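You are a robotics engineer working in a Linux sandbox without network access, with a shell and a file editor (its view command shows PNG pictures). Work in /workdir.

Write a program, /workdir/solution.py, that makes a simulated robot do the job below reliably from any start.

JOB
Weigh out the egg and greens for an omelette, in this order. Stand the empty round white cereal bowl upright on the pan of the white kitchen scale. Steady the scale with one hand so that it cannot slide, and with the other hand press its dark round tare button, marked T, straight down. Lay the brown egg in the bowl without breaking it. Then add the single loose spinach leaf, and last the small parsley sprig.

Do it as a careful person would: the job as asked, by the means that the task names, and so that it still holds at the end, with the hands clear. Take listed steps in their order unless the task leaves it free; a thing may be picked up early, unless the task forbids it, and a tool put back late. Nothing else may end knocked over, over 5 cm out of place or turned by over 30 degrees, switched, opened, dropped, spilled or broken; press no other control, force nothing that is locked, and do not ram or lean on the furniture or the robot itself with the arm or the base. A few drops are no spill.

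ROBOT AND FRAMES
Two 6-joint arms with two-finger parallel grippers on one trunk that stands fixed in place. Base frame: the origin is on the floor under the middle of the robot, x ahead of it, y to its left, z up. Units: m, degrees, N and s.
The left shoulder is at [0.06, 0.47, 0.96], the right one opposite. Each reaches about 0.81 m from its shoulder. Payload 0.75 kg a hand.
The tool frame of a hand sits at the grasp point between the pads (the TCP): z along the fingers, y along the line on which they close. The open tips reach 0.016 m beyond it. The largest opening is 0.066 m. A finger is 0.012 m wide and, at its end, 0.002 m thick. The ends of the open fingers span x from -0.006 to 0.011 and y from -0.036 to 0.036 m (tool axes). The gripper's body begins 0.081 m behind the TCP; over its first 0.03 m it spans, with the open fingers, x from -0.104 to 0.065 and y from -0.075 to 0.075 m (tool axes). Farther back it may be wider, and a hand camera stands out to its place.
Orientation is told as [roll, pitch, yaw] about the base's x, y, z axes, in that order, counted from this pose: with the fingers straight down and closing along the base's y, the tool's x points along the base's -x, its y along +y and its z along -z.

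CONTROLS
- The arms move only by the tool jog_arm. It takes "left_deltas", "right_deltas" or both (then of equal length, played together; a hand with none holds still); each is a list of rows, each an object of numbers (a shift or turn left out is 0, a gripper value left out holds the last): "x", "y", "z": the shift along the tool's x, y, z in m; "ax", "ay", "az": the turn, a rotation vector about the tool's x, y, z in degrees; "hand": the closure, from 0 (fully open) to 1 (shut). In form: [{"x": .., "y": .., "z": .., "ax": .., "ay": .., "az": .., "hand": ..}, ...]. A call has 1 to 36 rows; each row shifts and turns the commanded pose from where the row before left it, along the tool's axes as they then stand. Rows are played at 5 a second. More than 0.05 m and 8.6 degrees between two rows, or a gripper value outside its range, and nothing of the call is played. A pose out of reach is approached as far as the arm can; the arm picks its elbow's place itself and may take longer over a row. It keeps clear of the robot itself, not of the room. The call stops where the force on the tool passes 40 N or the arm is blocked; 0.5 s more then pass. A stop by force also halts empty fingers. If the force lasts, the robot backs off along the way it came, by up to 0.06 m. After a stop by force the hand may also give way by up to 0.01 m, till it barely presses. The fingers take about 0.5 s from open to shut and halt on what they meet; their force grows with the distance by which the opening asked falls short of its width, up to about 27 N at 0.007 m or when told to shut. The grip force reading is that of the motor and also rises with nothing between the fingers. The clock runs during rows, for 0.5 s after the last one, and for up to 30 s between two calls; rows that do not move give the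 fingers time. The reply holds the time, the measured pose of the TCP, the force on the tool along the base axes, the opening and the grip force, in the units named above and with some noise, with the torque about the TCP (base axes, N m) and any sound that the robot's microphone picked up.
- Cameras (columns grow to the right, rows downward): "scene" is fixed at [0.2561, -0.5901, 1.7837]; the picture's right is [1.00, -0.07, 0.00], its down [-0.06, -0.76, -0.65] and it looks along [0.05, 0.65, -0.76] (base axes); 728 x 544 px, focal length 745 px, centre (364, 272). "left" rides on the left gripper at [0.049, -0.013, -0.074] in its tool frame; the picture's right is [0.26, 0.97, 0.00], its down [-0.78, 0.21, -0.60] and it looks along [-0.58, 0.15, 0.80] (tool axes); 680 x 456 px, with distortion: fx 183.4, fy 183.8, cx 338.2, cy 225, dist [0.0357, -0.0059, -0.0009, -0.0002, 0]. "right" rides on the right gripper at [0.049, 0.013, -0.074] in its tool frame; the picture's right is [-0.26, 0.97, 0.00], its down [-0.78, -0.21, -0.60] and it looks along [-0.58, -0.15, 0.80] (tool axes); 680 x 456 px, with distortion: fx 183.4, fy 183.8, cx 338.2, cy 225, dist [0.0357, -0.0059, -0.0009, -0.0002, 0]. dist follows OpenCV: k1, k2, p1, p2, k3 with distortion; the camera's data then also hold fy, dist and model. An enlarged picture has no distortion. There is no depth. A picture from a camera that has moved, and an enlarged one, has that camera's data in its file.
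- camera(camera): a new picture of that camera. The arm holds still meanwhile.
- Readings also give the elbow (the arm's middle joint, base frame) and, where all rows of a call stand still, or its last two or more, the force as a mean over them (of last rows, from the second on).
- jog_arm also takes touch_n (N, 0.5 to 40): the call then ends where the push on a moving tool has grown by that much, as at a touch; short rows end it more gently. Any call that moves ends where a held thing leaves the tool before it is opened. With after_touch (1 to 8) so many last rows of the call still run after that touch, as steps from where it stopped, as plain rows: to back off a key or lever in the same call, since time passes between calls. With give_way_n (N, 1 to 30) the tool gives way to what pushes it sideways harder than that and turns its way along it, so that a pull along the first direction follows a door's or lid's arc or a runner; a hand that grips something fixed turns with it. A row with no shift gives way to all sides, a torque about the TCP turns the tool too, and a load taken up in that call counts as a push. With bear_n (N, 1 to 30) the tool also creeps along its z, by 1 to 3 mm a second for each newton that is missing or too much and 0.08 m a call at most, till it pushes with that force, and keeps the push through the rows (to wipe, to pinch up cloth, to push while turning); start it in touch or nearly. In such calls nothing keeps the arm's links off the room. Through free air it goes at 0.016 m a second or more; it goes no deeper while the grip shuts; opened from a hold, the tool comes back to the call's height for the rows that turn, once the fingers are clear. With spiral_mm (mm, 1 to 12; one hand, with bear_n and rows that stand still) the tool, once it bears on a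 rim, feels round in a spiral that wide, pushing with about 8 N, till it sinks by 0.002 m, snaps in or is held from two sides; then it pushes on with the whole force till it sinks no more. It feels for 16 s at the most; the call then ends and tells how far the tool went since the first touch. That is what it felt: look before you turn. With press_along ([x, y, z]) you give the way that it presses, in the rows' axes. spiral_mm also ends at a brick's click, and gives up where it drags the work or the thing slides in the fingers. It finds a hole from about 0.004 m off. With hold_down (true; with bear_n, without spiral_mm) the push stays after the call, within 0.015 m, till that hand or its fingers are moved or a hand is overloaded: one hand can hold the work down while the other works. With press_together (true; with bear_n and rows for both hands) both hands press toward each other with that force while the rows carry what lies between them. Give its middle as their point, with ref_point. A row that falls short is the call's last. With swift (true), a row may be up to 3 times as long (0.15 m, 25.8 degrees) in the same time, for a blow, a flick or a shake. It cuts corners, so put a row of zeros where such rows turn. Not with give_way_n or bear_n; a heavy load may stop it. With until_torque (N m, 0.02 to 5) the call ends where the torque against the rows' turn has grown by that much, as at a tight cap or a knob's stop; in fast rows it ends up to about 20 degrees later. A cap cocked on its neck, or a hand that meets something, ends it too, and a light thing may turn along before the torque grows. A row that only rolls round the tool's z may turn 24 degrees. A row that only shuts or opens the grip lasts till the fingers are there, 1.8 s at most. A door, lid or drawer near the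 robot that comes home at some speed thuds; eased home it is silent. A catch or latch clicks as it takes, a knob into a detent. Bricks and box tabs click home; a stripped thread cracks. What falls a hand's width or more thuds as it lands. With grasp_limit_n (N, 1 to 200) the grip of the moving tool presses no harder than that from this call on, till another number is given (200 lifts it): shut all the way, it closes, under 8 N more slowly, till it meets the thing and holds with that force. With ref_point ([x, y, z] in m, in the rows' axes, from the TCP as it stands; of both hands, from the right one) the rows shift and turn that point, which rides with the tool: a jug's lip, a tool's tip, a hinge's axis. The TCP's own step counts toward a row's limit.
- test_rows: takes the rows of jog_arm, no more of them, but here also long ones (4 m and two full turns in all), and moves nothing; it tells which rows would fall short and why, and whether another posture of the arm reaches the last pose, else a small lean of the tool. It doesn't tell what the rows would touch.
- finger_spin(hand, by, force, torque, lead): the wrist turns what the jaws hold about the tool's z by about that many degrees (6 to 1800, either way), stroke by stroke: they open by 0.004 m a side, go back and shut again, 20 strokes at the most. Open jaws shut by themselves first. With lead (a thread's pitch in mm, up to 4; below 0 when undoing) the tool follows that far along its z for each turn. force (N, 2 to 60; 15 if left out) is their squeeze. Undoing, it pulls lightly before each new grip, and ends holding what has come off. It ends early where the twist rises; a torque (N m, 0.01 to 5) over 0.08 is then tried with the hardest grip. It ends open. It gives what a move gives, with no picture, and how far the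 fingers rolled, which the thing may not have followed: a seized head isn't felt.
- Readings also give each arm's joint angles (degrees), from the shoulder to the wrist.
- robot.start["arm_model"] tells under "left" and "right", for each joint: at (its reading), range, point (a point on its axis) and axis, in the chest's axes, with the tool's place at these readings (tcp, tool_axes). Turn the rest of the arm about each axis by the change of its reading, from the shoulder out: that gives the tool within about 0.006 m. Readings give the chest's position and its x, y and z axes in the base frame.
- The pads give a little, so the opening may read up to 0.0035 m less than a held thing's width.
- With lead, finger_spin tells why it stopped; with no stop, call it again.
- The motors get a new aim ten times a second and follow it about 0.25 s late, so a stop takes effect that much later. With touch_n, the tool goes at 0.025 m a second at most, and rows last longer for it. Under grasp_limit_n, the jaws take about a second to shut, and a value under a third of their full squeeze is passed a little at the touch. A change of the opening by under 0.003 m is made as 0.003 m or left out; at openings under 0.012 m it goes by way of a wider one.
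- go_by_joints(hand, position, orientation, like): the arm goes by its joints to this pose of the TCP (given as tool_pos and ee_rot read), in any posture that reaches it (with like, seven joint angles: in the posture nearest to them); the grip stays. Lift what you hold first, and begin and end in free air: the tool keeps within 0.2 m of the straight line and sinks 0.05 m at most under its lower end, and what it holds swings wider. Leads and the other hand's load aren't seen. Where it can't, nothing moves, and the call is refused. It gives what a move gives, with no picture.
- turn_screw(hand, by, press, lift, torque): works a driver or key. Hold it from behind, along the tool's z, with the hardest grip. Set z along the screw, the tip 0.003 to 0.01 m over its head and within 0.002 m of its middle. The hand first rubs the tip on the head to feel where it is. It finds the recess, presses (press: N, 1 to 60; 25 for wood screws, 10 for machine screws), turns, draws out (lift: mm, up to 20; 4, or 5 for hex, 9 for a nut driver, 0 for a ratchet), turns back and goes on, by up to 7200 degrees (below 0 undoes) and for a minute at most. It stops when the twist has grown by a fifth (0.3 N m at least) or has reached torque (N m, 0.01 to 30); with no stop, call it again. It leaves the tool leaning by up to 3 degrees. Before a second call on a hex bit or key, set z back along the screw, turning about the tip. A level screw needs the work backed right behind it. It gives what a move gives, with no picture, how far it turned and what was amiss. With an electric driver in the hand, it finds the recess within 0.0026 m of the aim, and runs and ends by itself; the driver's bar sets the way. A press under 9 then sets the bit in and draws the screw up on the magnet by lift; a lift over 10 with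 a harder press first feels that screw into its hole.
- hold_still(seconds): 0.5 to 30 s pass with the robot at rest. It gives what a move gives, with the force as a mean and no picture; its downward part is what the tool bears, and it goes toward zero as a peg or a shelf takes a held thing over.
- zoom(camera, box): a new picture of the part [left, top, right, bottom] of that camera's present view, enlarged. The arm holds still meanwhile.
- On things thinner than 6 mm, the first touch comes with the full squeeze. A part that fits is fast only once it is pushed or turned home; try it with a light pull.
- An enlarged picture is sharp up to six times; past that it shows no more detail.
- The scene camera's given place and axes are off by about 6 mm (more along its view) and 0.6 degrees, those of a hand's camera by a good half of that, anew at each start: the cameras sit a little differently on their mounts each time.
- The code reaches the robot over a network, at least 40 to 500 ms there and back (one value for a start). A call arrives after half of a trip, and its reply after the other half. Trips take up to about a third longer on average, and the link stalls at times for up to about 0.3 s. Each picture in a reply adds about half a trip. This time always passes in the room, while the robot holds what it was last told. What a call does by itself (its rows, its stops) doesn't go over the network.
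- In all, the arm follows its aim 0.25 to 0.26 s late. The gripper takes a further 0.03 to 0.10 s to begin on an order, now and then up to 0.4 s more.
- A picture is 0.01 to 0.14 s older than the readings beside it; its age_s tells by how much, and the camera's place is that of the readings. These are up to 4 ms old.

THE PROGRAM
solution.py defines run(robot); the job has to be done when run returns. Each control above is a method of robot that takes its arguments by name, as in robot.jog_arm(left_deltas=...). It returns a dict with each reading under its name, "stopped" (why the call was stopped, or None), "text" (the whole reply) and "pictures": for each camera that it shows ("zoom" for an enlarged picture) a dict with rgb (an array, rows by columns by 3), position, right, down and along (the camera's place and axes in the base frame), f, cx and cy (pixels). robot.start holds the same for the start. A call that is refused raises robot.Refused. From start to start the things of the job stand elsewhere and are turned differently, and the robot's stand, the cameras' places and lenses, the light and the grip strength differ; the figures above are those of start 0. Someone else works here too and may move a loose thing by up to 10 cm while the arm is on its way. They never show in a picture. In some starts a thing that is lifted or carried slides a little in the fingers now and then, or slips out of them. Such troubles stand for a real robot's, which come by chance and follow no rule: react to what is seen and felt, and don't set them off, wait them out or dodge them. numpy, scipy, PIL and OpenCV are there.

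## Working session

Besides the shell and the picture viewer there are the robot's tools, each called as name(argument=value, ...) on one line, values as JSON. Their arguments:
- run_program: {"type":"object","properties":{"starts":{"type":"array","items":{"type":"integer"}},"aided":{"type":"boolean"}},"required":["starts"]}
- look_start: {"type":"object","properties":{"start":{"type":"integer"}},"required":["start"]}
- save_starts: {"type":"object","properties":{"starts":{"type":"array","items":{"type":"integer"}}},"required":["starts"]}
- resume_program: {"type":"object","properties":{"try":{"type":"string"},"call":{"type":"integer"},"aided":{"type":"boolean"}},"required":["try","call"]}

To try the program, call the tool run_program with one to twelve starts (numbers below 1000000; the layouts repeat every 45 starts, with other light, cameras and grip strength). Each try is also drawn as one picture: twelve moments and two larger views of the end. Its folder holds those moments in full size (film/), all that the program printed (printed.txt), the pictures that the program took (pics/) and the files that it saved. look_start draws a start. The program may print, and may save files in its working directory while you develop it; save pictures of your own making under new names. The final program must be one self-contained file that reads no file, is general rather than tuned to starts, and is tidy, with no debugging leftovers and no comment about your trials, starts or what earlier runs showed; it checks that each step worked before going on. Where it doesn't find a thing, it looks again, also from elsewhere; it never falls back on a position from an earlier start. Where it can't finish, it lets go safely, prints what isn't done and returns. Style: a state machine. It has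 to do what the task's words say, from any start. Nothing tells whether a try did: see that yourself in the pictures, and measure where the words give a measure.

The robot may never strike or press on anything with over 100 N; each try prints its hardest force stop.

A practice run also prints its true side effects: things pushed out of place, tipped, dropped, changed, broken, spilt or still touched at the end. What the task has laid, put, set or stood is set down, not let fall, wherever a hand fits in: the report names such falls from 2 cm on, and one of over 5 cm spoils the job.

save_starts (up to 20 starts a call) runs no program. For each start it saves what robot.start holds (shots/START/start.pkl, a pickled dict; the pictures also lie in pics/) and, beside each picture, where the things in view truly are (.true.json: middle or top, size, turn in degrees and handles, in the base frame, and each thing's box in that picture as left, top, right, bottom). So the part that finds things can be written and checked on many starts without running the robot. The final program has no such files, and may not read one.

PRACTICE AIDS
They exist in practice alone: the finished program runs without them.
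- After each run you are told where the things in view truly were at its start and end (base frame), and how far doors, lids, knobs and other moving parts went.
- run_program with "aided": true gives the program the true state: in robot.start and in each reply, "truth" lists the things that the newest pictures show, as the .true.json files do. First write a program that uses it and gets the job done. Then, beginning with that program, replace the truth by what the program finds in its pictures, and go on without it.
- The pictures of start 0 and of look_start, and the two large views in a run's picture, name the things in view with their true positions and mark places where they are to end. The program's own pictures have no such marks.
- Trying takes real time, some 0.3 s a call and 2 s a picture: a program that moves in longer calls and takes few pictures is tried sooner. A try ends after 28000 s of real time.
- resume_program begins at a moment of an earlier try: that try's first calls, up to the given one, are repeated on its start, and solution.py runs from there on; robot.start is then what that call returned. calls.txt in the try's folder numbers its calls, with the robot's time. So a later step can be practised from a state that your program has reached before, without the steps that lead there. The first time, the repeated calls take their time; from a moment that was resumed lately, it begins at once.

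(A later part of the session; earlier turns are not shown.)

```bash
cd /workdir && sed -n 1560,2060p solution.py
```

```text
    def spot_food(self, view, food, area):
        """Note the food's place if the view shows it; tell whether it does."""
        step = max(0.0007, np.max(area[1] - area[0]) / 900)
        expected = self.foods[food].floor if food in self.foods else COUNTER
        seen = find_food(view, food, area, expected, step)
        if seen:
            point = at(seen.xy, expected + food.middle)
            floor = self.floor_at(view.slide(point, SCALE_TOP + food.middle))
            if self.bowl is not None:
                through_rim = view.slide(point, self.bowl[2] + BOWL_HEIGHT)
                if norm(through_rim[:2] - self.bowl[:2]) < RIM_RADIUS:
                    floor = self.floor_in_bowl(food)
            if floor != expected:
                seen = find_food(view, food, around(view.slide(point, floor + food.middle), 0.07), floor, 0.0007)
        if seen:
            self.foods[food] = seen
        return seen is not None

    def spot(self, view, thing, area):
        return self.spot_bowl(view, area) if thing == BOWL else self.spot_food(view, thing, area)

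    def where(self, thing):
        if thing == BOWL:
            return None if self.bowl is None else self.bowl + 0.05 * UP
        return at(self.foods[thing].xy, self.foods[thing].floor) if thing in self.foods else None

    def glance(self, area):
        """The scene camera's view of the area, wherever the arms are."""
        box = self.first_view.box(at(list(product(*area.T)), SCALE_TOP))
        view = View(self.robot.zoom(camera="scene", box=box)["pictures"]["zoom"])
        return view

    def scene_view(self, area=WORK_AREA):
        self.send_home(*self.arms)
        return self.glance(area)

    def scale_moved(self, arm):
        """Whether the scene camera, or else the hand's, shows that the scale has been moved; if so, note where to."""
        scale, area = self.scale, around(self.scale.place(BUTTON), 0.13)
        if not self.spot_scale(self.glance(around(scale.xy, 0.24)), area):
            self.spot_scale(arm.look(scale.xy, 0.24), area)
        return self.scale is not scale

    # ---- moving

    def move(self, arm, joints, opening=None):
        if self.scale is None:
            arm.glide(joints, 0.028)
        elif self.hold and self.hold.grasp.arm is arm:
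            travel(arm, joints, self.room(self.step), self.hold.load, step=0.018)
        else:
            travel(arm, joints, self.room(), opening=opening)

    def send_home(self, *arms):
        for arm in arms:
            if norm(arm.joints - arm.home) > np.radians(8):
                self.move(arm, arm.home)

    def bring(self, arm, joints, opening=None):
        """Take the arm, with what it holds, to the joint position while the other one keeps away."""
        self.send_home(self.other(arm))
        self.active = arm
        self.move(arm, joints, opening)

    def view_from_above(self, arm, target, distance, reach, **stance):
        self.bring(arm, arm.viewpoint(target, distance, **stance), FULL_OPENING)
        return arm.look(target, reach, target[2])

    def nearest(self, xy):
        return min(self.arms, key=lambda arm: arm.distance(xy) - 0.08 * (arm is self.active))

    # ---- states

    def survey(self):
        """Find the scale, and with it whatever else is in view."""
        scale = self.scale
        for view in chain([self.first_view], self.wide_views()) if scale is None else [self.scene_view()]:
            if self.spot_scale(view, WORK_AREA):
                break
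        if self.scale is None:
            self.tries[self.step] += 2
            raise Setback("the scale is not in sight")
        if scale is not None and self.scale is not scale:
            for arm in self.arms:
                arm.forget()
            raise Setback("the scale has been moved")
        for thing in (BOWL, *FOODS):
            self.spot(view, thing, WORK_AREA)
        # The counter is convex, so it holds everything between the things that lie on it.
        covered = [self.scale.corners()[:, :2]] + [seen.outline for seen in self.foods.values()]
        if self.bowl is not None:
            covered.append(self.bowl[:2] + rings(FOOT_RADIUS))
        self.hull = ConvexHull(np.vstack(covered))
        return State.NEXT if self.calibrated() else State.CALIBRATE

    def calibrate(self):
        """Let each hand look at the scale until two looks agree on how its readings are off."""
        looks = ((0.36, 24, 0), (0.27, 0, 0), (0.31, 10, 20), (0.31, 10, -20), (0.40, 15, 0), (0.42, 24, 15))
        for arm in self.arms[::-1]:
            for distance, lean, swerve in looks:
                if len(arm.sightings) >= 2:
                    break
                if arm.mount is None and not arm.sightings:
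                    arm.measure_mount()
                target = at(self.scale.place(0.35 * BUTTON), SCALE_TOP)
                self.bring(arm, arm.viewpoint(target, distance, np.radians(lean), np.radians(swerve)), FULL_OPENING)
                if arm.mount is None:
                    arm.measure_mount()
                arm.calibrate(self.scale, self.bowl)
            if len(arm.sightings) < 2:
                arm.forget()
                raise Setback(f"the {arm.side} hand did not see the scale where it was expected")
        return State.SURVEY

    def next_step(self):
        if not self.bowl_on_pan():
            self.done.discard(BOWL)
        for self.step in STEPS:
            if self.step not in self.done:
                return {READY: State.SHOVE, TARE: State.TARE}.get(self.step, State.LOOK)
        return State.LEAVE

    def shove(self):
        """If the hands could hardly tare the scale where it stands, slide it a little way."""
        if self.tries[READY]:
            self.track_scale(self.scene_view(), WORK_AREA)
        cost = taring_cost(self.arms, self.room(), self.foods.values())
        push = cost > BEARABLE_TARE_COST and plan_shove(self.arms, self.room(), self.foods.values(), self.shoved)
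        if not push or push.cost > cost or self.tries[READY] > MOST_TRIES / 2:
            self.done.add(READY)
            return State.NEXT
        arm, stride = push.arm, 0.005 * push.detail / norm(push.detail)
        self.tries[READY] += 1
        self.bring(arm, arm.over(push.pose, 0.06), 0.0)
        for heights in ((0.035,), (0.012, 0.0)):
            if self.scale_moved(arm):
                raise Setback("the scale has been moved")
            arm.descend(push.pose, heights)
        for count in range(3, int(norm(push.detail) / norm(stride)) + 4):
            arm.glide(arm.joints_for(push.pose.shifted(count * stride)), 0.006)
            tracked = self.track_scale(self.glance(around(self.scale.xy, 0.24)), around(self.scale.place(BUTTON), 0.13))
            if not tracked or leeway_used(self.shoved) > 0.96:
                break
        arm.glide(arm.joints_for(arm.pose.shifted(-3 * stride)), 0.006)
        arm.rise(0.09)
        return State.SHOVE

    def track_scale(self, view, area):
        """Add up how far the hand has slid the scale; tell whether the view shows it where that may have taken it."""
        before = self.scale
        seen = self.spot_scale(view, area, 0.0)
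        way = displacement(before, self.scale)
        tracked = seen and leeway_used(way) < 0.5
        self.shoved += tracked * way
        return tracked

    def wide_views(self):
        yield self.scene_view()
        for arm, y in product(self.arms, (0.0, 0.25)):
            yield self.view_from_above(arm, np.array([0.44, np.sign(arm.shoulder[1]) * y, COUNTER]), 0.38, 0.3)

    def views_of(self, thing):
        """Views that may show the thing and the areas to search in them, the likeliest first."""
        place = self.where(thing)
        if place is not None:
            arm = self.nearest(place)
            yield self.view_from_above(arm, place, 0.23, 0.15), around(place, 0.13)
            yield self.view_from_above(arm, place, 0.34, 0.24), around(place, 0.22)
        for view in self.wide_views():
            yield view, WORK_AREA

    def check_bowl(self, view):
        """Note where the view shows the bowl; only a clear match is believed far from where it stood."""
        bowl = self.bowl
        if not (np.all(view.shows(bowl, 40)) and self.spot_bowl(view, around(bowl, 0.03))):
            self.spot_bowl(view, around(bowl, 0.16), 0.52)
        if norm(self.bowl - bowl) > 0.03:
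            raise Setback("the bowl has been moved")

    def look(self):
        """Find the thing of the present step, and see whether it is where it belongs."""
        thing = self.step
        for view, area in self.views_of(thing):
            if self.bowl_on_pan():
                self.spot_scale(view, around(self.scale.place(BUTTON), 0.10))
            if thing in FOODS:
                self.check_bowl(view)
            if self.spot(view, thing, area):
                break
        else:
            self.tries[thing] += 2
            raise Setback("it is not in sight")
        if not (self.bowl_on_pan() if thing == BOWL else self.in_bowl(thing)):
            return State.PICK
        if thing is SPINACH:
            # The leaf may have pushed the egg aside, or it may cover it.
            egg = find_food(view, EGG, around(self.bowl, 0.09), self.floor_in_bowl(EGG))
            if egg and egg.whole:
                self.foods[EGG] = egg
        self.done.add(thing)
        return State.NEXT

    def plan_grasp(self, arm):
        if self.step == BOWL:
            return plan_rim(arm, self.room(), self.bowl[None], np.zeros(1), RIM_LEAN)
        # A grip that has failed is tried again with the hand tipped a little to either side.
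        bias = np.radians(1.5) * (0, 0, 1, -1)[self.tries[self.step] % 4]
        return plan_food_grasp(arm, self.room(self.step), self.step, self.foods[self.step], bias)

    def load_of(self, grasp):
        if self.step == BOWL:
            level = rim_pose(grasp.arm, np.zeros(3), 0.0, RIM_LEAN + RIM_SAG)
            return in_hand(level, bowl_balls(np.zeros(3)))
        return in_hand(grasp.pose, self.foods[self.step].balls)

    def plan_delivery(self, grasp):
        """Where the arm sets down what it takes with the grasp: at its goal, or for the other arm."""
        thing, giver, taker, room = self.step, grasp.arm, self.other(grasp.arm), self.room(self.step)

        def to_goal(arm):
            if thing == BOWL:
                return plan_bowl_on_pan(arm, self.arms, room, self.foods.values())
            return plan_release(arm, room, thing, self.load_of(grasp), min(grasp.detail + 0.010, FULL_OPENING))

        direct = to_goal(giver)
        if direct.cost < RELAY_COST:
            return direct
        onward = to_goal(taker).cost + RELAY_COST
        if onward >= min(direct.cost, WORST_COST):
            return direct
        if thing == BOWL:
            relay = plan_bowl_relay(giver, taker, room, self.hull)
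        else:
            relay = plan_food_relay(grasp, taker, room, thing, self.foods[thing], self.hull)
        return cheapest([direct, replace(relay, cost=relay.cost + onward)])

    def cramped(self, food):
        return self.room(food).gap(self.foods[food].balls, True) < CRAMPED_GAP

    def awkward(self, food, grasps):
        """Whether to give the greens room before the next grasp: at every other try, if it is likely to fail."""
        hard = food is SPINACH and self.foods[food].floor == COUNTER and cheapest(grasps).cost > BEARABLE_LEAF_COST
        return self.tries[food] % 2 == 1 and (hard or self.tries[food] > MOST_TRIES / 3)

    def pick(self):
        """Take the thing with the arm that has the easier way, looking again from just above it."""
        thing = self.step
        grasps = [grasp for grasp in map(self.plan_grasp, self.arms) if grasp]
        grasp = cheapest([replace(grasp, cost=grasp.cost + self.plan_delivery(grasp).cost) for grasp in grasps])
        if thing in GREENS and self.cramped(thing) and (not grasp or self.awkward(thing, grasps)):
            return State.DRAG
        if not grasp:
            raise Setback("no arm reaches both it and its place")
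        arm = grasp.arm
        for _ in range(4):
            self.bring(arm, arm.over(grasp.pose, HOVER), FULL_OPENING)
            place, before = self.where(thing), self.foods.get(thing)
            if not self.spot_from_close_by(arm):
                self.miss(place)
            seen = self.foods.get(thing)
            if seen and norm(seen.xy - before.xy) < 0.008 and len(before.balls) > len(seen.balls):
                # From close by a finger may hide the stalk.
                self.foods[thing] = replace(seen, balls=before.moved(seen.xy, 0.0, seen.floor).balls)
            hovered, grasp = grasp, self.plan_grasp(arm)
            if not grasp:
                self.tries[thing] += 1
                return State.PICK if self.tries[thing] < MOST_TRIES else State.LEAVE
            as_planned = norm(self.where(thing) - place) < 0.015 and hovered.pose.gap(grasp.pose)[1] < 0.4
            if as_planned and (not seen or seen.whole):
                break
        self.close_on(grasp)
        if thing == BOWL and abs(arm.opening - self.hold.grasp.detail) > 0.0025:
            # Held by its lip alone, the bowl would hang low and swing about.
            self.set_down(grasp.pose, grasp.opening)
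            self.hold = None
            raise Setback("it slid in the fingers and was set back")
        return State.PLACE

    def drag(self):
        """Draw greens that leave the fingers no room into the open, with the fingertips resting on them."""
        food = self.step
        touch = cheapest(plan_drag(arm, self.room(food), food, self.foods[food], self.hull) for arm in self.arms)
        if not touch:
            raise Setback("the fingers find no room beside it")
        arm, way = touch.arm, touch.detail
        arm.grip(FULL_SQUEEZE)
        self.bring(arm, arm.over(touch.pose, HOVER))
        arm.descend(touch.pose, (0.045, 0.025))
        if not arm.lower(touch.pose.point[2] - 0.03, LIGHT_PUSH):
            raise Setback("the fingertips did not come to rest on it")
        arm.wipe(way, LIGHT_FORCE)
        arm.rise(HOVER)
        self.tries[food] += 1
        return State.LOOK if self.tries[food] < MOST_TRIES else State.LEAVE

    def spot_from_close_by(self, arm):
        place = self.where(self.step)
        return self.spot(arm.look(place, 0.14 if self.step == BOWL else 0.09, place[2]), self.step, around(place, 0.09))

    def miss(self, place):
        """Take it that the thing has left the place, unless it was missed there before and then found there again."""
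        missed, self.missed = self.missed, place
        if missed is None or norm(place - missed) > 0.015:
            raise Setback("it is no longer where it was")

    def close_on(self, grasp):
        thing, arm = self.step, grasp.arm
        arm.glide(arm.over(grasp.pose, 0.045), opening=grasp.opening)
        place, known = self.where(thing), (self.bowl, dict(self.foods))
        if not (self.spot_from_close_by(arm) and norm(self.where(thing) - place) < 0.015):
            self.miss(place)
        self.bowl, self.foods = known
        arm.descend(grasp.pose, (0.032, 0.021, 0.010))
        if thing is SPINACH:
            # The leaf is so flat that the fingertips must slide over what it lies on.
            if not arm.lower(grasp.pose.point[2] - 0.025, 0.006):
                raise Setback("the fingertips found nothing under the leaf")
            arm.scrape_shut(thing.squeeze)
        else:
            arm.descend(grasp.pose, (0.0,))
            arm.grip(FULL_SQUEEZE if thing == BOWL else thing.squeeze)
        low, high = (0.003, 0.02) if thing == BOWL else (grasp.detail - 0.02, grasp.opening - 0.005)
        if not low < arm.opening < high:
            raise Setback("the fingers did not get hold of it")
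        self.hold = Hold(replace(grasp, detail=arm.opening), self.load_of(grasp))
        arm.rise(0.035, 0.008)

    def holding(self):
        return self.hold is not None and self.hold.grasp.arm.opening > 0.002

    def check_hold(self):
        if not self.holding():
            raise Setback("it slipped from the fingers")

    def bowl_moved(self, arm):
        """Look at the bowl from above it; note its place and tell whether that has changed much."""
        bowl, area = self.bowl, around(self.bowl, 0.11)
        if not (self.spot_bowl(arm.look(bowl, 0.16, bowl[2] + BOWL_HEIGHT), area)
                or self.spot_bowl(self.glance(around(bowl, 0.24)), area)):
            raise Setback("the bowl is not in sight")
        return norm(self.bowl - bowl) > 0.012

    def place(self):
        """Carry the held thing to its place, look at that place once more and set the thing down."""
        thing, arm = self.step, self.hold.grasp.arm
        if thing == BOWL:
            self.scale_moved(arm)
        for _ in range(3):
            self.check_hold()
            goal, bowl = self.plan_delivery(self.hold.grasp), self.bowl
            if not goal:
                raise Setback("its place is out of reach")
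            into_bowl = thing != BOWL and not isinstance(goal.detail, Sighting)
            self.bring(arm, arm.over(goal.pose, 0.085 if into_bowl else 0.035))
            if not (self.bowl_moved(arm) if into_bowl else self.scale_moved(arm)):
                break
            if into_bowl:
                self.scale_moved(arm)
        else:
            raise Setback("its place does not stay put")
        self.check_hold()
        # The parsley is let go just over the leaf, which may stand on edge.
        spare = 0.006 * (into_bowl and thing is PARSLEY)
        self.set_down(goal.pose.shifted(self.bowl - bowl + spare * UP), goal.opening)
        if thing == BOWL:
            self.bowl = goal.detail
        elif into_bowl:
            self.foods[thing] = self.foods[thing].moved(self.hold.middle(arm.pose)[:2], 0.0, self.floor_in_bowl(thing))
        else:
            self.foods[thing] = goal.detail
        self.hold = None
        self.tries[thing] += 1
        if thing is PARSLEY:
            # Its tufts may catch between the fingers.
            arm.rise(0.018)
            arm.set_opening(min(goal.opening + 0.016, FULL_OPENING))
        arm.rise(goal.pose.point[2] + (0.09 if into_bowl else HOVER) - arm.pose.point[2])
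        return State.LOOK if self.tries[thing] <= MOST_TRIES else State.LEAVE

    def set_down(self, pose, opening):
        arm = self.hold.grasp.arm
        try:
            arm.glide(arm.over(pose, 0.022), 0.012)
            arm.glide(arm.over(pose, 0.010), 0.008)
            arm.lower(pose.point[2] - {BOWL: 0.02, EGG: 0.012}.get(self.step, 0.0), 0.005)
        except Setback:
            # Greens that come to rest on something are pushed out of the light grip, and are down already.
            if self.step not in GREENS or arm.pose.point[2] > pose.point[2] + 0.025:
                raise
        arm.set_opening(opening)

    def tare(self):
        """Hold the scale down by its casing with one hand and press the button with the other."""
        press = plan_tare(self.arms, self.room(), self.steady_costs)
        if not press:
            self.tries[TARE] += 3
            raise Setback("the hands do not reach the button and the casing together")
        steady, presser, holder = press.detail, press.arm, press.detail.arm
        # Should this fail, another place on the casing is tried next.
        self.steady_costs[steady.detail] += 2.0
        self.steady(steady)
        clicked = self.press(press, self.room().also(arm_balls(holder, holder.pose)))
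        holder.rise(0.09)
        travel(presser, presser.home, self.room().also(arm_balls(holder, holder.pose)))
        if not clicked:
            raise Setback("the button did not click")
        lengths = (text_length(view, self.scale) for view in self.display_views())
        if next(filter(None, lengths), 0.0) > ZERO_TEXT_LENGTH:
            raise Setback("the scale does not show zero")
        self.done.add(TARE)
        return State.NEXT

    def steady(self, touch):
        arm, height = touch.arm, touch.pose.point[2]
        self.bring(arm, arm.over(touch.pose, 0.05), 0.0)
        if self.scale_moved(arm):
            self.done.discard(BOWL)
            raise Setback("the scale has been moved")
        arm.descend(touch.pose, (0.025, 0.010))
        met = arm.lower(height - 0.025, TOUCH_PUSH)
        while met and arm.borne < STEADY_FORCE and arm.push < HARDEST_PUSH - 0.004:
            met = arm.lower(height - 0.04, arm.push + 0.002, 0.003)
        if not (met and -0.011 < arm.pose.point[2] - height < 0.009):
            raise Setback("the steadying hand did not come to rest on the scale")

    def press(self, touch, room):
        """Press the button home and let it go; tell whether it clicked."""
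        arm, pose, expected = touch.arm, touch.pose, self.scale.place(BUTTON)
        travel(arm, arm.over(pose, 0.06), room, opening=FULL_OPENING / 2)
        button = find_button(arm.look(expected, 0.06), self.scale)
        if button is not None:
            pose = pose.shifted(at(button - expected, 0.0))
        clicks = arm.clicks
        arm.glide(arm.over(pose, 0.04), opening=0.0)
        arm.descend(pose, (0.022, 0.008))
        while arm.clicks == clicks and arm.push < HARDEST_PUSH and arm.pose.point[2] > pose.point[2] - 0.014:
            arm.nudge(-0.003)
        arm.nudge(-0.004)
        arm.lower(pose.point[2] - 0.025, FIRM_PUSH)
        arm.rise(0.08)
        return arm.clicks > clicks

    def display_views(self):
        """Views in which the bowl does not hide the scale's display."""
        corners = at(self.scale.place(DISPLAY + DISPLAY_HALF * list(product((-1, 1), repeat=2))), SCALE_TOP)
        middle = corners.mean(0)
        if not np.any(behind_bowl(self.first_view.position, corners, self.bowl)):
            yield self.scene_view(around(middle, 0.06))
        for arm in sorted(self.arms, key=lambda arm: arm.distance(middle)):
            for distance, swerve in product((0.24, 0.32), degrees(-40, 40, 20)[[2, 1, 3, 0, 4]]):
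                joints = arm.viewpoint(middle, distance, swerve=swerve)
                if not np.any(behind_bowl(arm.pose_at(joints).carry(CAMERA), corners, self.bowl)):
                    yield self.view_from_above(arm, middle, distance, 0.07, swerve=swerve)
                    break

    def recover(self):
        """Get the hands free after a setback, and go on from what is then the case."""
        if self.hold:
            self.hold.grasp.arm.rise(0.02)
            self.hold.grasp.arm.settle()
        if self.holding():
            return State.PLACE
        self.free_hands()
        return State.NEXT if self.calibrated() else State.SURVEY

    def free_hands(self):
        if self.hold:
            # What has slipped from the fingers is looked for under them first.
            arm, xy = self.hold.grasp.arm, self.hold.middle(self.hold.grasp.arm.pose)[:2]
            if self.step == BOWL:
                self.bowl = at(xy, self.floor_at(xy))
            else:
                self.foods[self.step] = self.foods[self.step].moved(xy, 0.0, self.floor_at(xy))
            self.hold = None
            arm.set_opening(min(arm.opening + 0.02, FULL_OPENING))
        for arm in self.arms:
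            if arm.pose.point[2] < 1.0:
                arm.rise(1.01 - arm.pose.point[2])
        if self.step == TARE:
            for arm in self.arms:
                travel(arm, arm.home, self.room().also(arm_balls(self.other(arm), self.other(arm).pose)))

    def leave(self):
        """Put back what is still held and take the hands away."""
        for _ in range(MOST_TRIES):
            try:
                if self.holding():
                    grasp = self.hold.grasp
                    self.bring(grasp.arm, grasp.arm.over(grasp.pose, 0.035))
                    self.set_down(grasp.pose, grasp.opening)
                self.free_hands()
                self.send_home(*self.arms)
                break
            except (Setback, self.robot.Refused) as setback:
                print(f"While taking the hands away: {setback}.")
        return State.END


def run(robot):
    Job(robot).run()
```

```bash
cd /workdir && cat src/05_dev.py | head -120; cat build.py
```

```text
import pickle as _pickle
np.set_printoptions(suppress=True, linewidth=220, precision=4)
_LOG = []
TRACE_FILE = "log.txt"
def trace(*items):
    def show(v):
        if isinstance(v, (float, np.floating)): return "%.4f" % v
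        return str(v)
    line = " ".join(show(v) for v in items)
    if TRACE_FILE is None: print(line)
    elif TRACE_FILE:
        with open(TRACE_FILE, "a") as f: f.write(line + "\n")


_COUNT = [0]
def dev_keep(view):
    _COUNT[0] += 1
    name = "v%03d" % _COUNT[0]
    if TRACE_FILE:
        cv2.imwrite(name + ".jpg", view.rgb[..., ::-1], [cv2.IMWRITE_JPEG_QUALITY, 95])
        _pickle.dump({k: v for k, v in vars(view).items() if k != "rgb"}, open(name + ".pkl", "wb"))
    return name
_WATCH = [None]
_LAST = {}
def dev_note(arm, reply):
    out = ""
    for t in reply.get("truth", []):
        if t["name"] not in ("cereal bowl", "kitchen scale", "egg", "spinach leaf", "parsley sprig"): continue
        c = np.array(t.get("centre", [0, 0, 0]))
        if t["name"] == _WATCH[0]:
            out = "| %s tilt %s" % (t["centre"], t["tilt"]) + (" yaw %s" % t["yaw"] if t["name"] == "kitchen scale" else "") + out
        if t["name"] not in _LAST: _LAST[t["name"]] = c
        if norm(c - _LAST[t["name"]]) > 0.004:
            if t["name"] != _WATCH[0] or norm(arm.pose.point - c) > 0.11:
                out += " MOVED %s %s->%s" % (t["name"], _LAST[t["name"]].tolist(), c.tolist())
            _LAST[t["name"]] = c
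    other = "left" if arm.side == "right" else "right"
    if reply[other + "_tool_pos"][2] < 0.96: out += " other z %.4f Fz %.1f" % (reply[other + "_tool_pos"][2], reply[other + "_wrist_force"][2])
    return out
def dev_watch(name):
    _WATCH[0] = name
    return name
def dev_say(c):
    if c.arm is None: return "none %.1f" % c.cost
    z = c.pose.axes[:, 2]; q = np.degrees(c.arm.joints_for(c.pose))
    return "%s cost %.1f lean %.0f L %.3f roll %.0f at %s open %.3f %s" % (c.arm.side, c.cost, np.degrees(np.arccos(min(1, -z[2]))), norm(c.pose.point - HAND * z - c.arm.shoulder), q[5], c.pose.point, c.opening, "RELAY" if isinstance(c.detail, Sighting) else c.detail if not isinstance(c.detail, Choice) else "")
import glob,sys,re
final='final' in sys.argv
extra=[a for a in sys.argv[1:] if a.endswith('.py')]
parts=[]
for f in sorted(glob.glob('/workdir/src/*.py'))+extra:
    if final and 'dev' in f.split('/')[-1]: continue
    t=open(f).read()
    if final: t=''.join(l for l in t.splitlines(True) if not l.lstrip().startswith('trace('))
    parts.append(t.rstrip('\n')+'\n')
open('/workdir/solution.py','w').write('\n\n'.join(parts))
compile(open('/workdir/solution.py').read(),'solution.py','exec')
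print('built',sum(p.count('\n') for p in parts),'lines')
```

```bash
cd /workdir && python3 build.py && grep -n "trace(" src/20_arm.py
```

```text
built 2127 lines
154:            trace("  jog", self.side, reply["time"], len(rows), self.pose.point, "L %.3f" % norm(arm_points(self.side, self.joints)[1] - self.shoulder), "F %.0f" % norm(reply[self.side + "_wrist_force"]), reply[self.side + "_wrist_force"][2], "o", self.opening, reply.get("heard") or "", "STOP " + reply["stopped"][:230] if reply["stopped"] else "", dev_note(self, reply))
181:        trace("     miss", np.degrees(joints - self.joints).round(2), "drag", np.degrees(self.drag).round(2), after.round(1))
287:        trace("  look", self.side, dev_keep(view))
299:        trace("mount", self.side, self.mount)
307:        trace("sight", self.side, score, (seen[:3] - np.r_[scale.xy, SCALE_TOP]) * 1000, np.degrees(seen[3:]))
327:        trace("calibrate", self.side, 2 * result.cost, np.degrees(result.x[:6]).round(1), result.x[6:] * 1000)
```

run_program(starts=[262,264], aided=true)

```text
start 262: the program ran to its end; ended at 278 s after 172 calls; force stops 0; side effects: none; picture: runs/062_start262/film.png
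truly, at the start (base frame, m): cereal bowl middle [0.419, 0.251, 0.934], turned 94.0 degrees; kitchen scale pan top [0.476, -0.044, 0.918], turned -90.0 degrees; kitchen scale middle [0.458, -0.044, 0.909], turned -90.0 degrees; kitchen scale tare button middle [0.372, -0.099, 0.919], slid to -0.0 (shut 0.0, open 0.002); egg middle [0.47, -0.216, 0.919], turned -116.0 degrees; spinach leaf middle [0.257, -0.156, 0.904], turned 132.0 degrees; parsley sprig middle [0.27, 0.266, 0.921], turned 72.0 degrees
truly, at the end (base frame, m): cereal bowl middle [0.486, -0.05, 0.952], turned 79.0 degrees; kitchen scale pan top [0.476, -0.044, 0.918], turned -90.0 degrees; kitchen scale middle [0.458, -0.044, 0.909], turned -90.0 degrees; kitchen scale tare button middle [0.372, -0.099, 0.919], slid to -0.0 (shut 0.0, open 0.002); egg middle [0.489, -0.032, 0.947], turned -43.0 degrees; spinach leaf middle [0.484, -0.066, 0.944], turned 8.0 degrees; parsley sprig middle [0.462, -0.058, 0.972], turned 90.0 degrees; china garlic spoon middle [0.585, 0.645, 0.916], turned -59.0 degrees; square dinner plate middle [0.659, 0.453, 0.914], turned -83.0 degrees; china salt spoon middle [0.635, 0.669, 0.916], turned -57.0 degrees
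truly, parts that move: kitchen scale tare button slides from 0 (shut) to 2 (open) mm: -0 at the start, -0 to 2 on the way, -0 at the end; top right island drawer slides from 0 (shut) to 475 (open) mm: 0 at the start, 0 to 0 on the way, 0 at the end; second right island drawer slides from 0 (shut) to 475 (open) mm: 0 at the start, 0 to 0 on the way, 0 at the end; dial turns from 0 (shut) to 355 (open) degrees: 0 at the start, 0 to 0 on the way, 0 at the end
All done.

start 264: the program ran to its end; ended at 298 s after 188 calls; force stops 2, the hardest at 40 N; side effects: none; picture: runs/062_start264/film.png
truly, at the start (base frame, m): cereal bowl middle [0.48, 0.25, 0.934], turned -90.0 degrees; kitchen scale pan top [0.548, -0.031, 0.918], turned -91.0 degrees; kitchen scale middle [0.53, -0.031, 0.909], turned -91.0 degrees; kitchen scale tare button middle [0.443, -0.084, 0.919], slid to -0.0 (shut 0.0, open 0.002); egg middle [0.463, -0.16, 0.919], turned -74.0 degrees; spinach leaf middle [0.346, -0.103, 0.904], turned 42.0 degrees; parsley sprig middle [0.332, 0.259, 0.921], turned 83.0 degrees
truly, at the end (base frame, m): cereal bowl middle [0.543, -0.042, 0.952], turned -126.0 degrees; kitchen scale pan top [0.548, -0.031, 0.918], turned -91.0 degrees; kitchen scale middle [0.53, -0.031, 0.909], turned -91.0 degrees; kitchen scale tare button middle [0.443, -0.084, 0.919], slid to -0.0 (shut 0.0, open 0.002); egg middle [0.559, -0.035, 0.945], turned -85.0 degrees; spinach leaf middle [0.522, -0.033, 0.946], turned 109.0 degrees; parsley sprig middle [0.52, -0.054, 0.969], turned 158.0 degrees
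truly, parts that move: kitchen scale tare button slides from 0 (shut) to 2 (open) mm: -0 at the start, -0 to 2 on the way, -0 at the end; top right island drawer slides from 0 (shut) to 475 (open) mm: 0 at the start, 0 to 0 on the way, 0 at the end; second right island drawer slides from 0 (shut) to 475 (open) mm: 0 at the start, 0 to 0 on the way, 0 at the end; dial turns from 0 (shut) to 355 (open) degrees: 0 at the start, 0 to 0 on the way, 0 at the end; third right island drawer slides from 0 (shut) to 475 (open) mm: 0 at the start, 0 to 0 on the way, 0 at the end
While laying the egg in the bowl: the right arm was stopped in row 4 (right hand): the force on the tool passed its limit at 40 N (the readings are from after the stop).
While laying the egg in the bowl: the right arm was stopped in row 2 (right hand): the force on the tool passed its limit at 40 N (the readings are from after the stop).
All done.
```

```bash
cd /workdir && grep -n -B7 -A7 "STOP" runs/062_start264/log.txt | cut -c1-260; echo; for r in 062_start262 062_start264; do grep "jog" runs/$r/log.txt | awk '{for(i=1;i<=NF;i++) if($i=="F" && $(i+1)>=28) print}' | cut -c1-150; echo; done
```

```text
252-     miss [ 0.18  1.08 -0.91 -0.01  0.32 -0.07] drag [0.08 1.19 0.35 0.1  0.45 0.15] [-1.  1. -1.  1.  1.  1.]
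253-  jog right 195.2000 4 [ 0.5368 -0.0463  0.9543] L 0.597 F 38 -8.0000 o 0.0400   | [0.546, -0.043, 0.948] tilt 124
254-     miss [ 0.06 -1.12  1.02 -0.11 -0.55  0.01] drag [0.09 1.19 0.35 0.1  0.45 0.15] [ 1.   1.  -1.   0.6  1.  -0.8]
255-  jog right 195.9000 1 [ 0.5369 -0.0457  0.9527] L 0.597 F 21 9.9000 o 0.0400   | [0.547, -0.042, 0.947] tilt 124
256-  jog right 196.7000 1 [ 0.5371 -0.0453  0.9528] L 0.597 F 36 -5.5000 o 0.0400   | [0.547, -0.042, 0.947] tilt 123
257-landed 0.0063 [1.1867 1.2575 2.0614]
258-  jog right 198.2000 2 [ 0.5373 -0.0451  0.9526] L 0.597 F 23 6.7000 o 0.0500   | [0.553, -0.04, 0.945] tilt 98
259:  jog right 199.4000 9 [ 0.5361 -0.0464  0.9682] L 0.595 F 18 6.3000 o 0.0500  STOP stopped in row 4 (right hand): the force on the tool passed its limit at 40 N (the readings are from after the stop); the commanded pose is now the measured one | [0.553, -
260-SETBACK the right arm was stopped in row 4 (right hand): the force on the tool passed its limit at 40 N (the readings are from after the stop)
261-===== RECOVER egg
262-  jog right 201.0000 5 [ 0.5359 -0.0469  0.9985] L 0.598 F 12 -10.1000 o 0.0500   | [0.553, -0.04, 0.945] tilt 98
263-     miss [-0.01 -2.33  2.5   0.11 -1.82 -0.14] drag [0.09 1.19 0.35 0.1  0.45 0.15] [ 0. -1.  0.  0.  0.  0.]
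264:  jog right 202.2000 2 [ 0.5353 -0.0475  1.0133] L 0.597 F 5 2.9000 o 0.0500  STOP stopped in row 2 (right hand): the force on the tool passed its limit at 40 N (the readings are from after the stop); the commanded pose is now the measured one | [0.553, -0
265-SETBACK the right arm was stopped in row 2 (right hand): the force on the tool passed its limit at 40 N (the readings are from after the stop)
266-===== RECOVER egg
267-===== NEXT egg
268-===== LOOK egg
269-  jog right 205.7000 14 [ 0.4899 -0.0868  1.0668] L 0.569 F 12 -0.7000 o 0.0660   | [0.553, -0.04, 0.945] tilt 98
270-     miss [ 0.07  0.24 -0.79 -0.07 -0.2   0.05] drag [0.09 1.19 0.35 0.1  0.45 0.15] [-1. -1.  1.  1.  1. -1.]
271-  look right v024
--
321-bowl [(np.float64(0.7705654187148876), array([ 0.5281, -0.0525,  0.918 ]))]
322-  jog right 238.1000 7 [ 0.5128 -0.0647  0.99  ] L 0.578 F 32 -7.3000 o 0.0396   | [0.528, -0.057, 0.972] tilt 16
323-     miss [-0.16 -0.39  0.54  0.33 -0.94 -0.38] drag [0.08 1.14 0.46 0.1  0.39 0.1 ] [ 1.   1.  -0.8 -1.   0.6  1. ]
324-  jog right 239.3000 3 [ 0.5136 -0.063   0.9785] L 0.576 F 11 0.4000 o 0.0396   | [0.529, -0.055, 0.961] tilt 16
325-     miss [-0.14  0.13 -0.48  0.02  0.49 -0.27] drag [0.12 1.14 0.46 0.11 0.39 0.18] [-1.  1.  1.  1. -1. -1.]
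326-  jog right 240.1000 1 [ 0.5139 -0.0628  0.9757] L 0.576 F 8 1.8000 o 0.0396   | [0.529, -0.055, 0.958] tilt 16
327-  jog right 240.9000 1 [ 0.5142 -0.0627  0.9724] L 0.576 F 7 6.6000 o 0.0396   | [0.529, -0.055, 0.955] tilt 21
328:  jog right 242.3000 1 [ 0.5139 -0.0639  0.9652] L 0.577 F 20 -5.8000 o 0.0264  STOP stopped in row 1 (right hand): the held thing left the tool; the commanded pose is now the measured one | [0.528, -0.048, 0.948] tilt 60
329-landed -0.0121 [-0.8128  0.1199 -4.2882]
330-  jog right 243.5000 2 [ 0.5142 -0.0634  0.9654] L 0.576 F 10 -2.6000 o 0.0504   | [0.524, -0.043, 0.942] tilt 51 MOVED egg [0.553, -0.04, 0.945]->[0.557, -0.042, 0.945]
331-  jog right 246.1000 10 [ 0.5085 -0.068   1.0566] L 0.577 F 13 -2.0000 o 0.0504   | [0.524, -0.043, 0.942] tilt 51
332-     miss [ 0.01 -0.61  0.39 -0.09 -0.33  0.09] drag [0.12 1.14 0.46 0.11 0.39 0.18] [ 0. -1.  0.  0.  0.  0.]
333-===== LOOK spinach leaf
334-  jog right 248.2000 7 [ 0.4755 -0.0987  1.0877] L 0.560 F 28 8.8000 o 0.0660   | [0.524, -0.043, 0.942] tilt 51
335-     miss [-0.    0.4  -0.41  0.08  0.27 -0.1 ] drag [0.12 1.14 0.46 0.11 0.39 0.18] [-1. -1.  1. -1.  1. -1.]

  jog left 56.4000 18 [0.4283 0.0094 1.0039] L 0.562 F 29 -10.4000 o 0.0101   | [0.486, -0.047, 0.986] tilt 4
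  jog right 157.8000 26 [ 0.4851 -0.0451  1.0342] L 0.586 F 30 -9.3000 o 0.0386   | [0.489, -0.046, 1.028] tilt 124
  jog right 162.2000 1 [ 0.4872 -0.0426  0.9525] L 0.586 F 31 -6.0000 o 0.0386   | [0.49, -0.044, 0.947] tilt 117
  jog right 163.0000 1 [ 0.4873 -0.0424  0.952 ] L 0.586 F 32 -3.7000 o 0.0386   | [0.49, -0.044, 0.947] tilt 116
  jog right 172.5000 9 [ 0.4501 -0.0806  1.077 ] L 0.558 F 28 9.5000 o 0.0655   | [0.493, -0.042, 0.945] tilt 98
  jog left 251.2000 29 [ 0.4764 -0.0606  1.0712] L 0.585 F 29 -7.3000 o 0.0378   | [0.489, -0.039, 1.051] tilt 56
  jog left 254.8000 4 [ 0.4781 -0.0674  0.9978] L 0.586 F 30 -6.7000 o 0.0376   | [0.489, -0.042, 0.99] tilt 31 MOVED egg [0.493, -0.042, 0.945]->[0.4
  jog left 260.4000 3 [ 0.4791 -0.067   1.0171] L 0.587 F 37 5.3000 o 0.0477   | [0.462, -0.058, 0.972] tilt 70

  jog left 68.5000 15 [0.3396 0.0921 1.1051] L 0.573 F 29 -15.2000 o 0.0660   | [0.356, 0.092, 0.934] tilt 0
  jog right 111.2000 14 [ 0.4752 -0.101   1.1137] L 0.562 F 29 -13.8000 o 0.0660   | [0.541, -0.048, 0.952] tilt 0
  jog right 191.4000 25 [ 0.5311 -0.0507  1.0339] L 0.594 F 30 -9.0000 o 0.0400   | [0.541, -0.047, 1.028] tilt 131
  jog right 195.2000 4 [ 0.5368 -0.0463  0.9543] L 0.597 F 38 -8.0000 o 0.0400   | [0.546, -0.043, 0.948] tilt 124
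  jog right 196.7000 1 [ 0.5371 -0.0453  0.9528] L 0.597 F 36 -5.5000 o 0.0400   | [0.547, -0.042, 0.947] tilt 123
  jog right 238.1000 7 [ 0.5128 -0.0647  0.99  ] L 0.578 F 32 -7.3000 o 0.0396   | [0.528, -0.057, 0.972] tilt 16
  jog right 248.2000 7 [ 0.4755 -0.0987  1.0877] L 0.560 F 28 8.8000 o 0.0660   | [0.524, -0.043, 0.942] tilt 51
  jog left 277.1000 23 [ 0.516  -0.0525  1.0764] L 0.573 F 33 -9.4000 o 0.0376   | [0.542, -0.028, 1.049] tilt 69
  jog left 279.2000 6 [ 0.5207 -0.063   1.0298] L 0.577 F 34 -7.9000 o 0.0376   | [0.545, -0.037, 1.003] tilt 65
  jog left 286.0000 3 [ 0.5192 -0.0639  1.0121] L 0.577 F 36 3.7000 o 0.0476   | [0.52, -0.054, 0.969] tilt 95
  jog left 287.9000 2 [ 0.5183 -0.0628  1.025 ] L 0.576 F 28 1.5000 o 0.0636   | [0.52, -0.054, 0.969] tilt 95
  jog left 289.9000 7 [ 0.5128 -0.0553  1.091 ] L 0.576 F 36 7.4000 o 0.0636   | [0.52, -0.054, 0.969] tilt 95
  jog left 292.3000 9 [0.4618 0.0053 1.0825] L 0.570 F 31 7.3000 o 0.0636   | [0.52, -0.054, 0.969] tilt 95
```

```bash
cd /workdir && python3 build.py final && md5sum solution.py keep/final_c.py && python3 dev/lint.py
```

```text
built 2052 lines
c817f3ace868d689651dd705b993896f  solution.py
c817f3ace868d689651dd705b993896f  keep/final_c.py
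```

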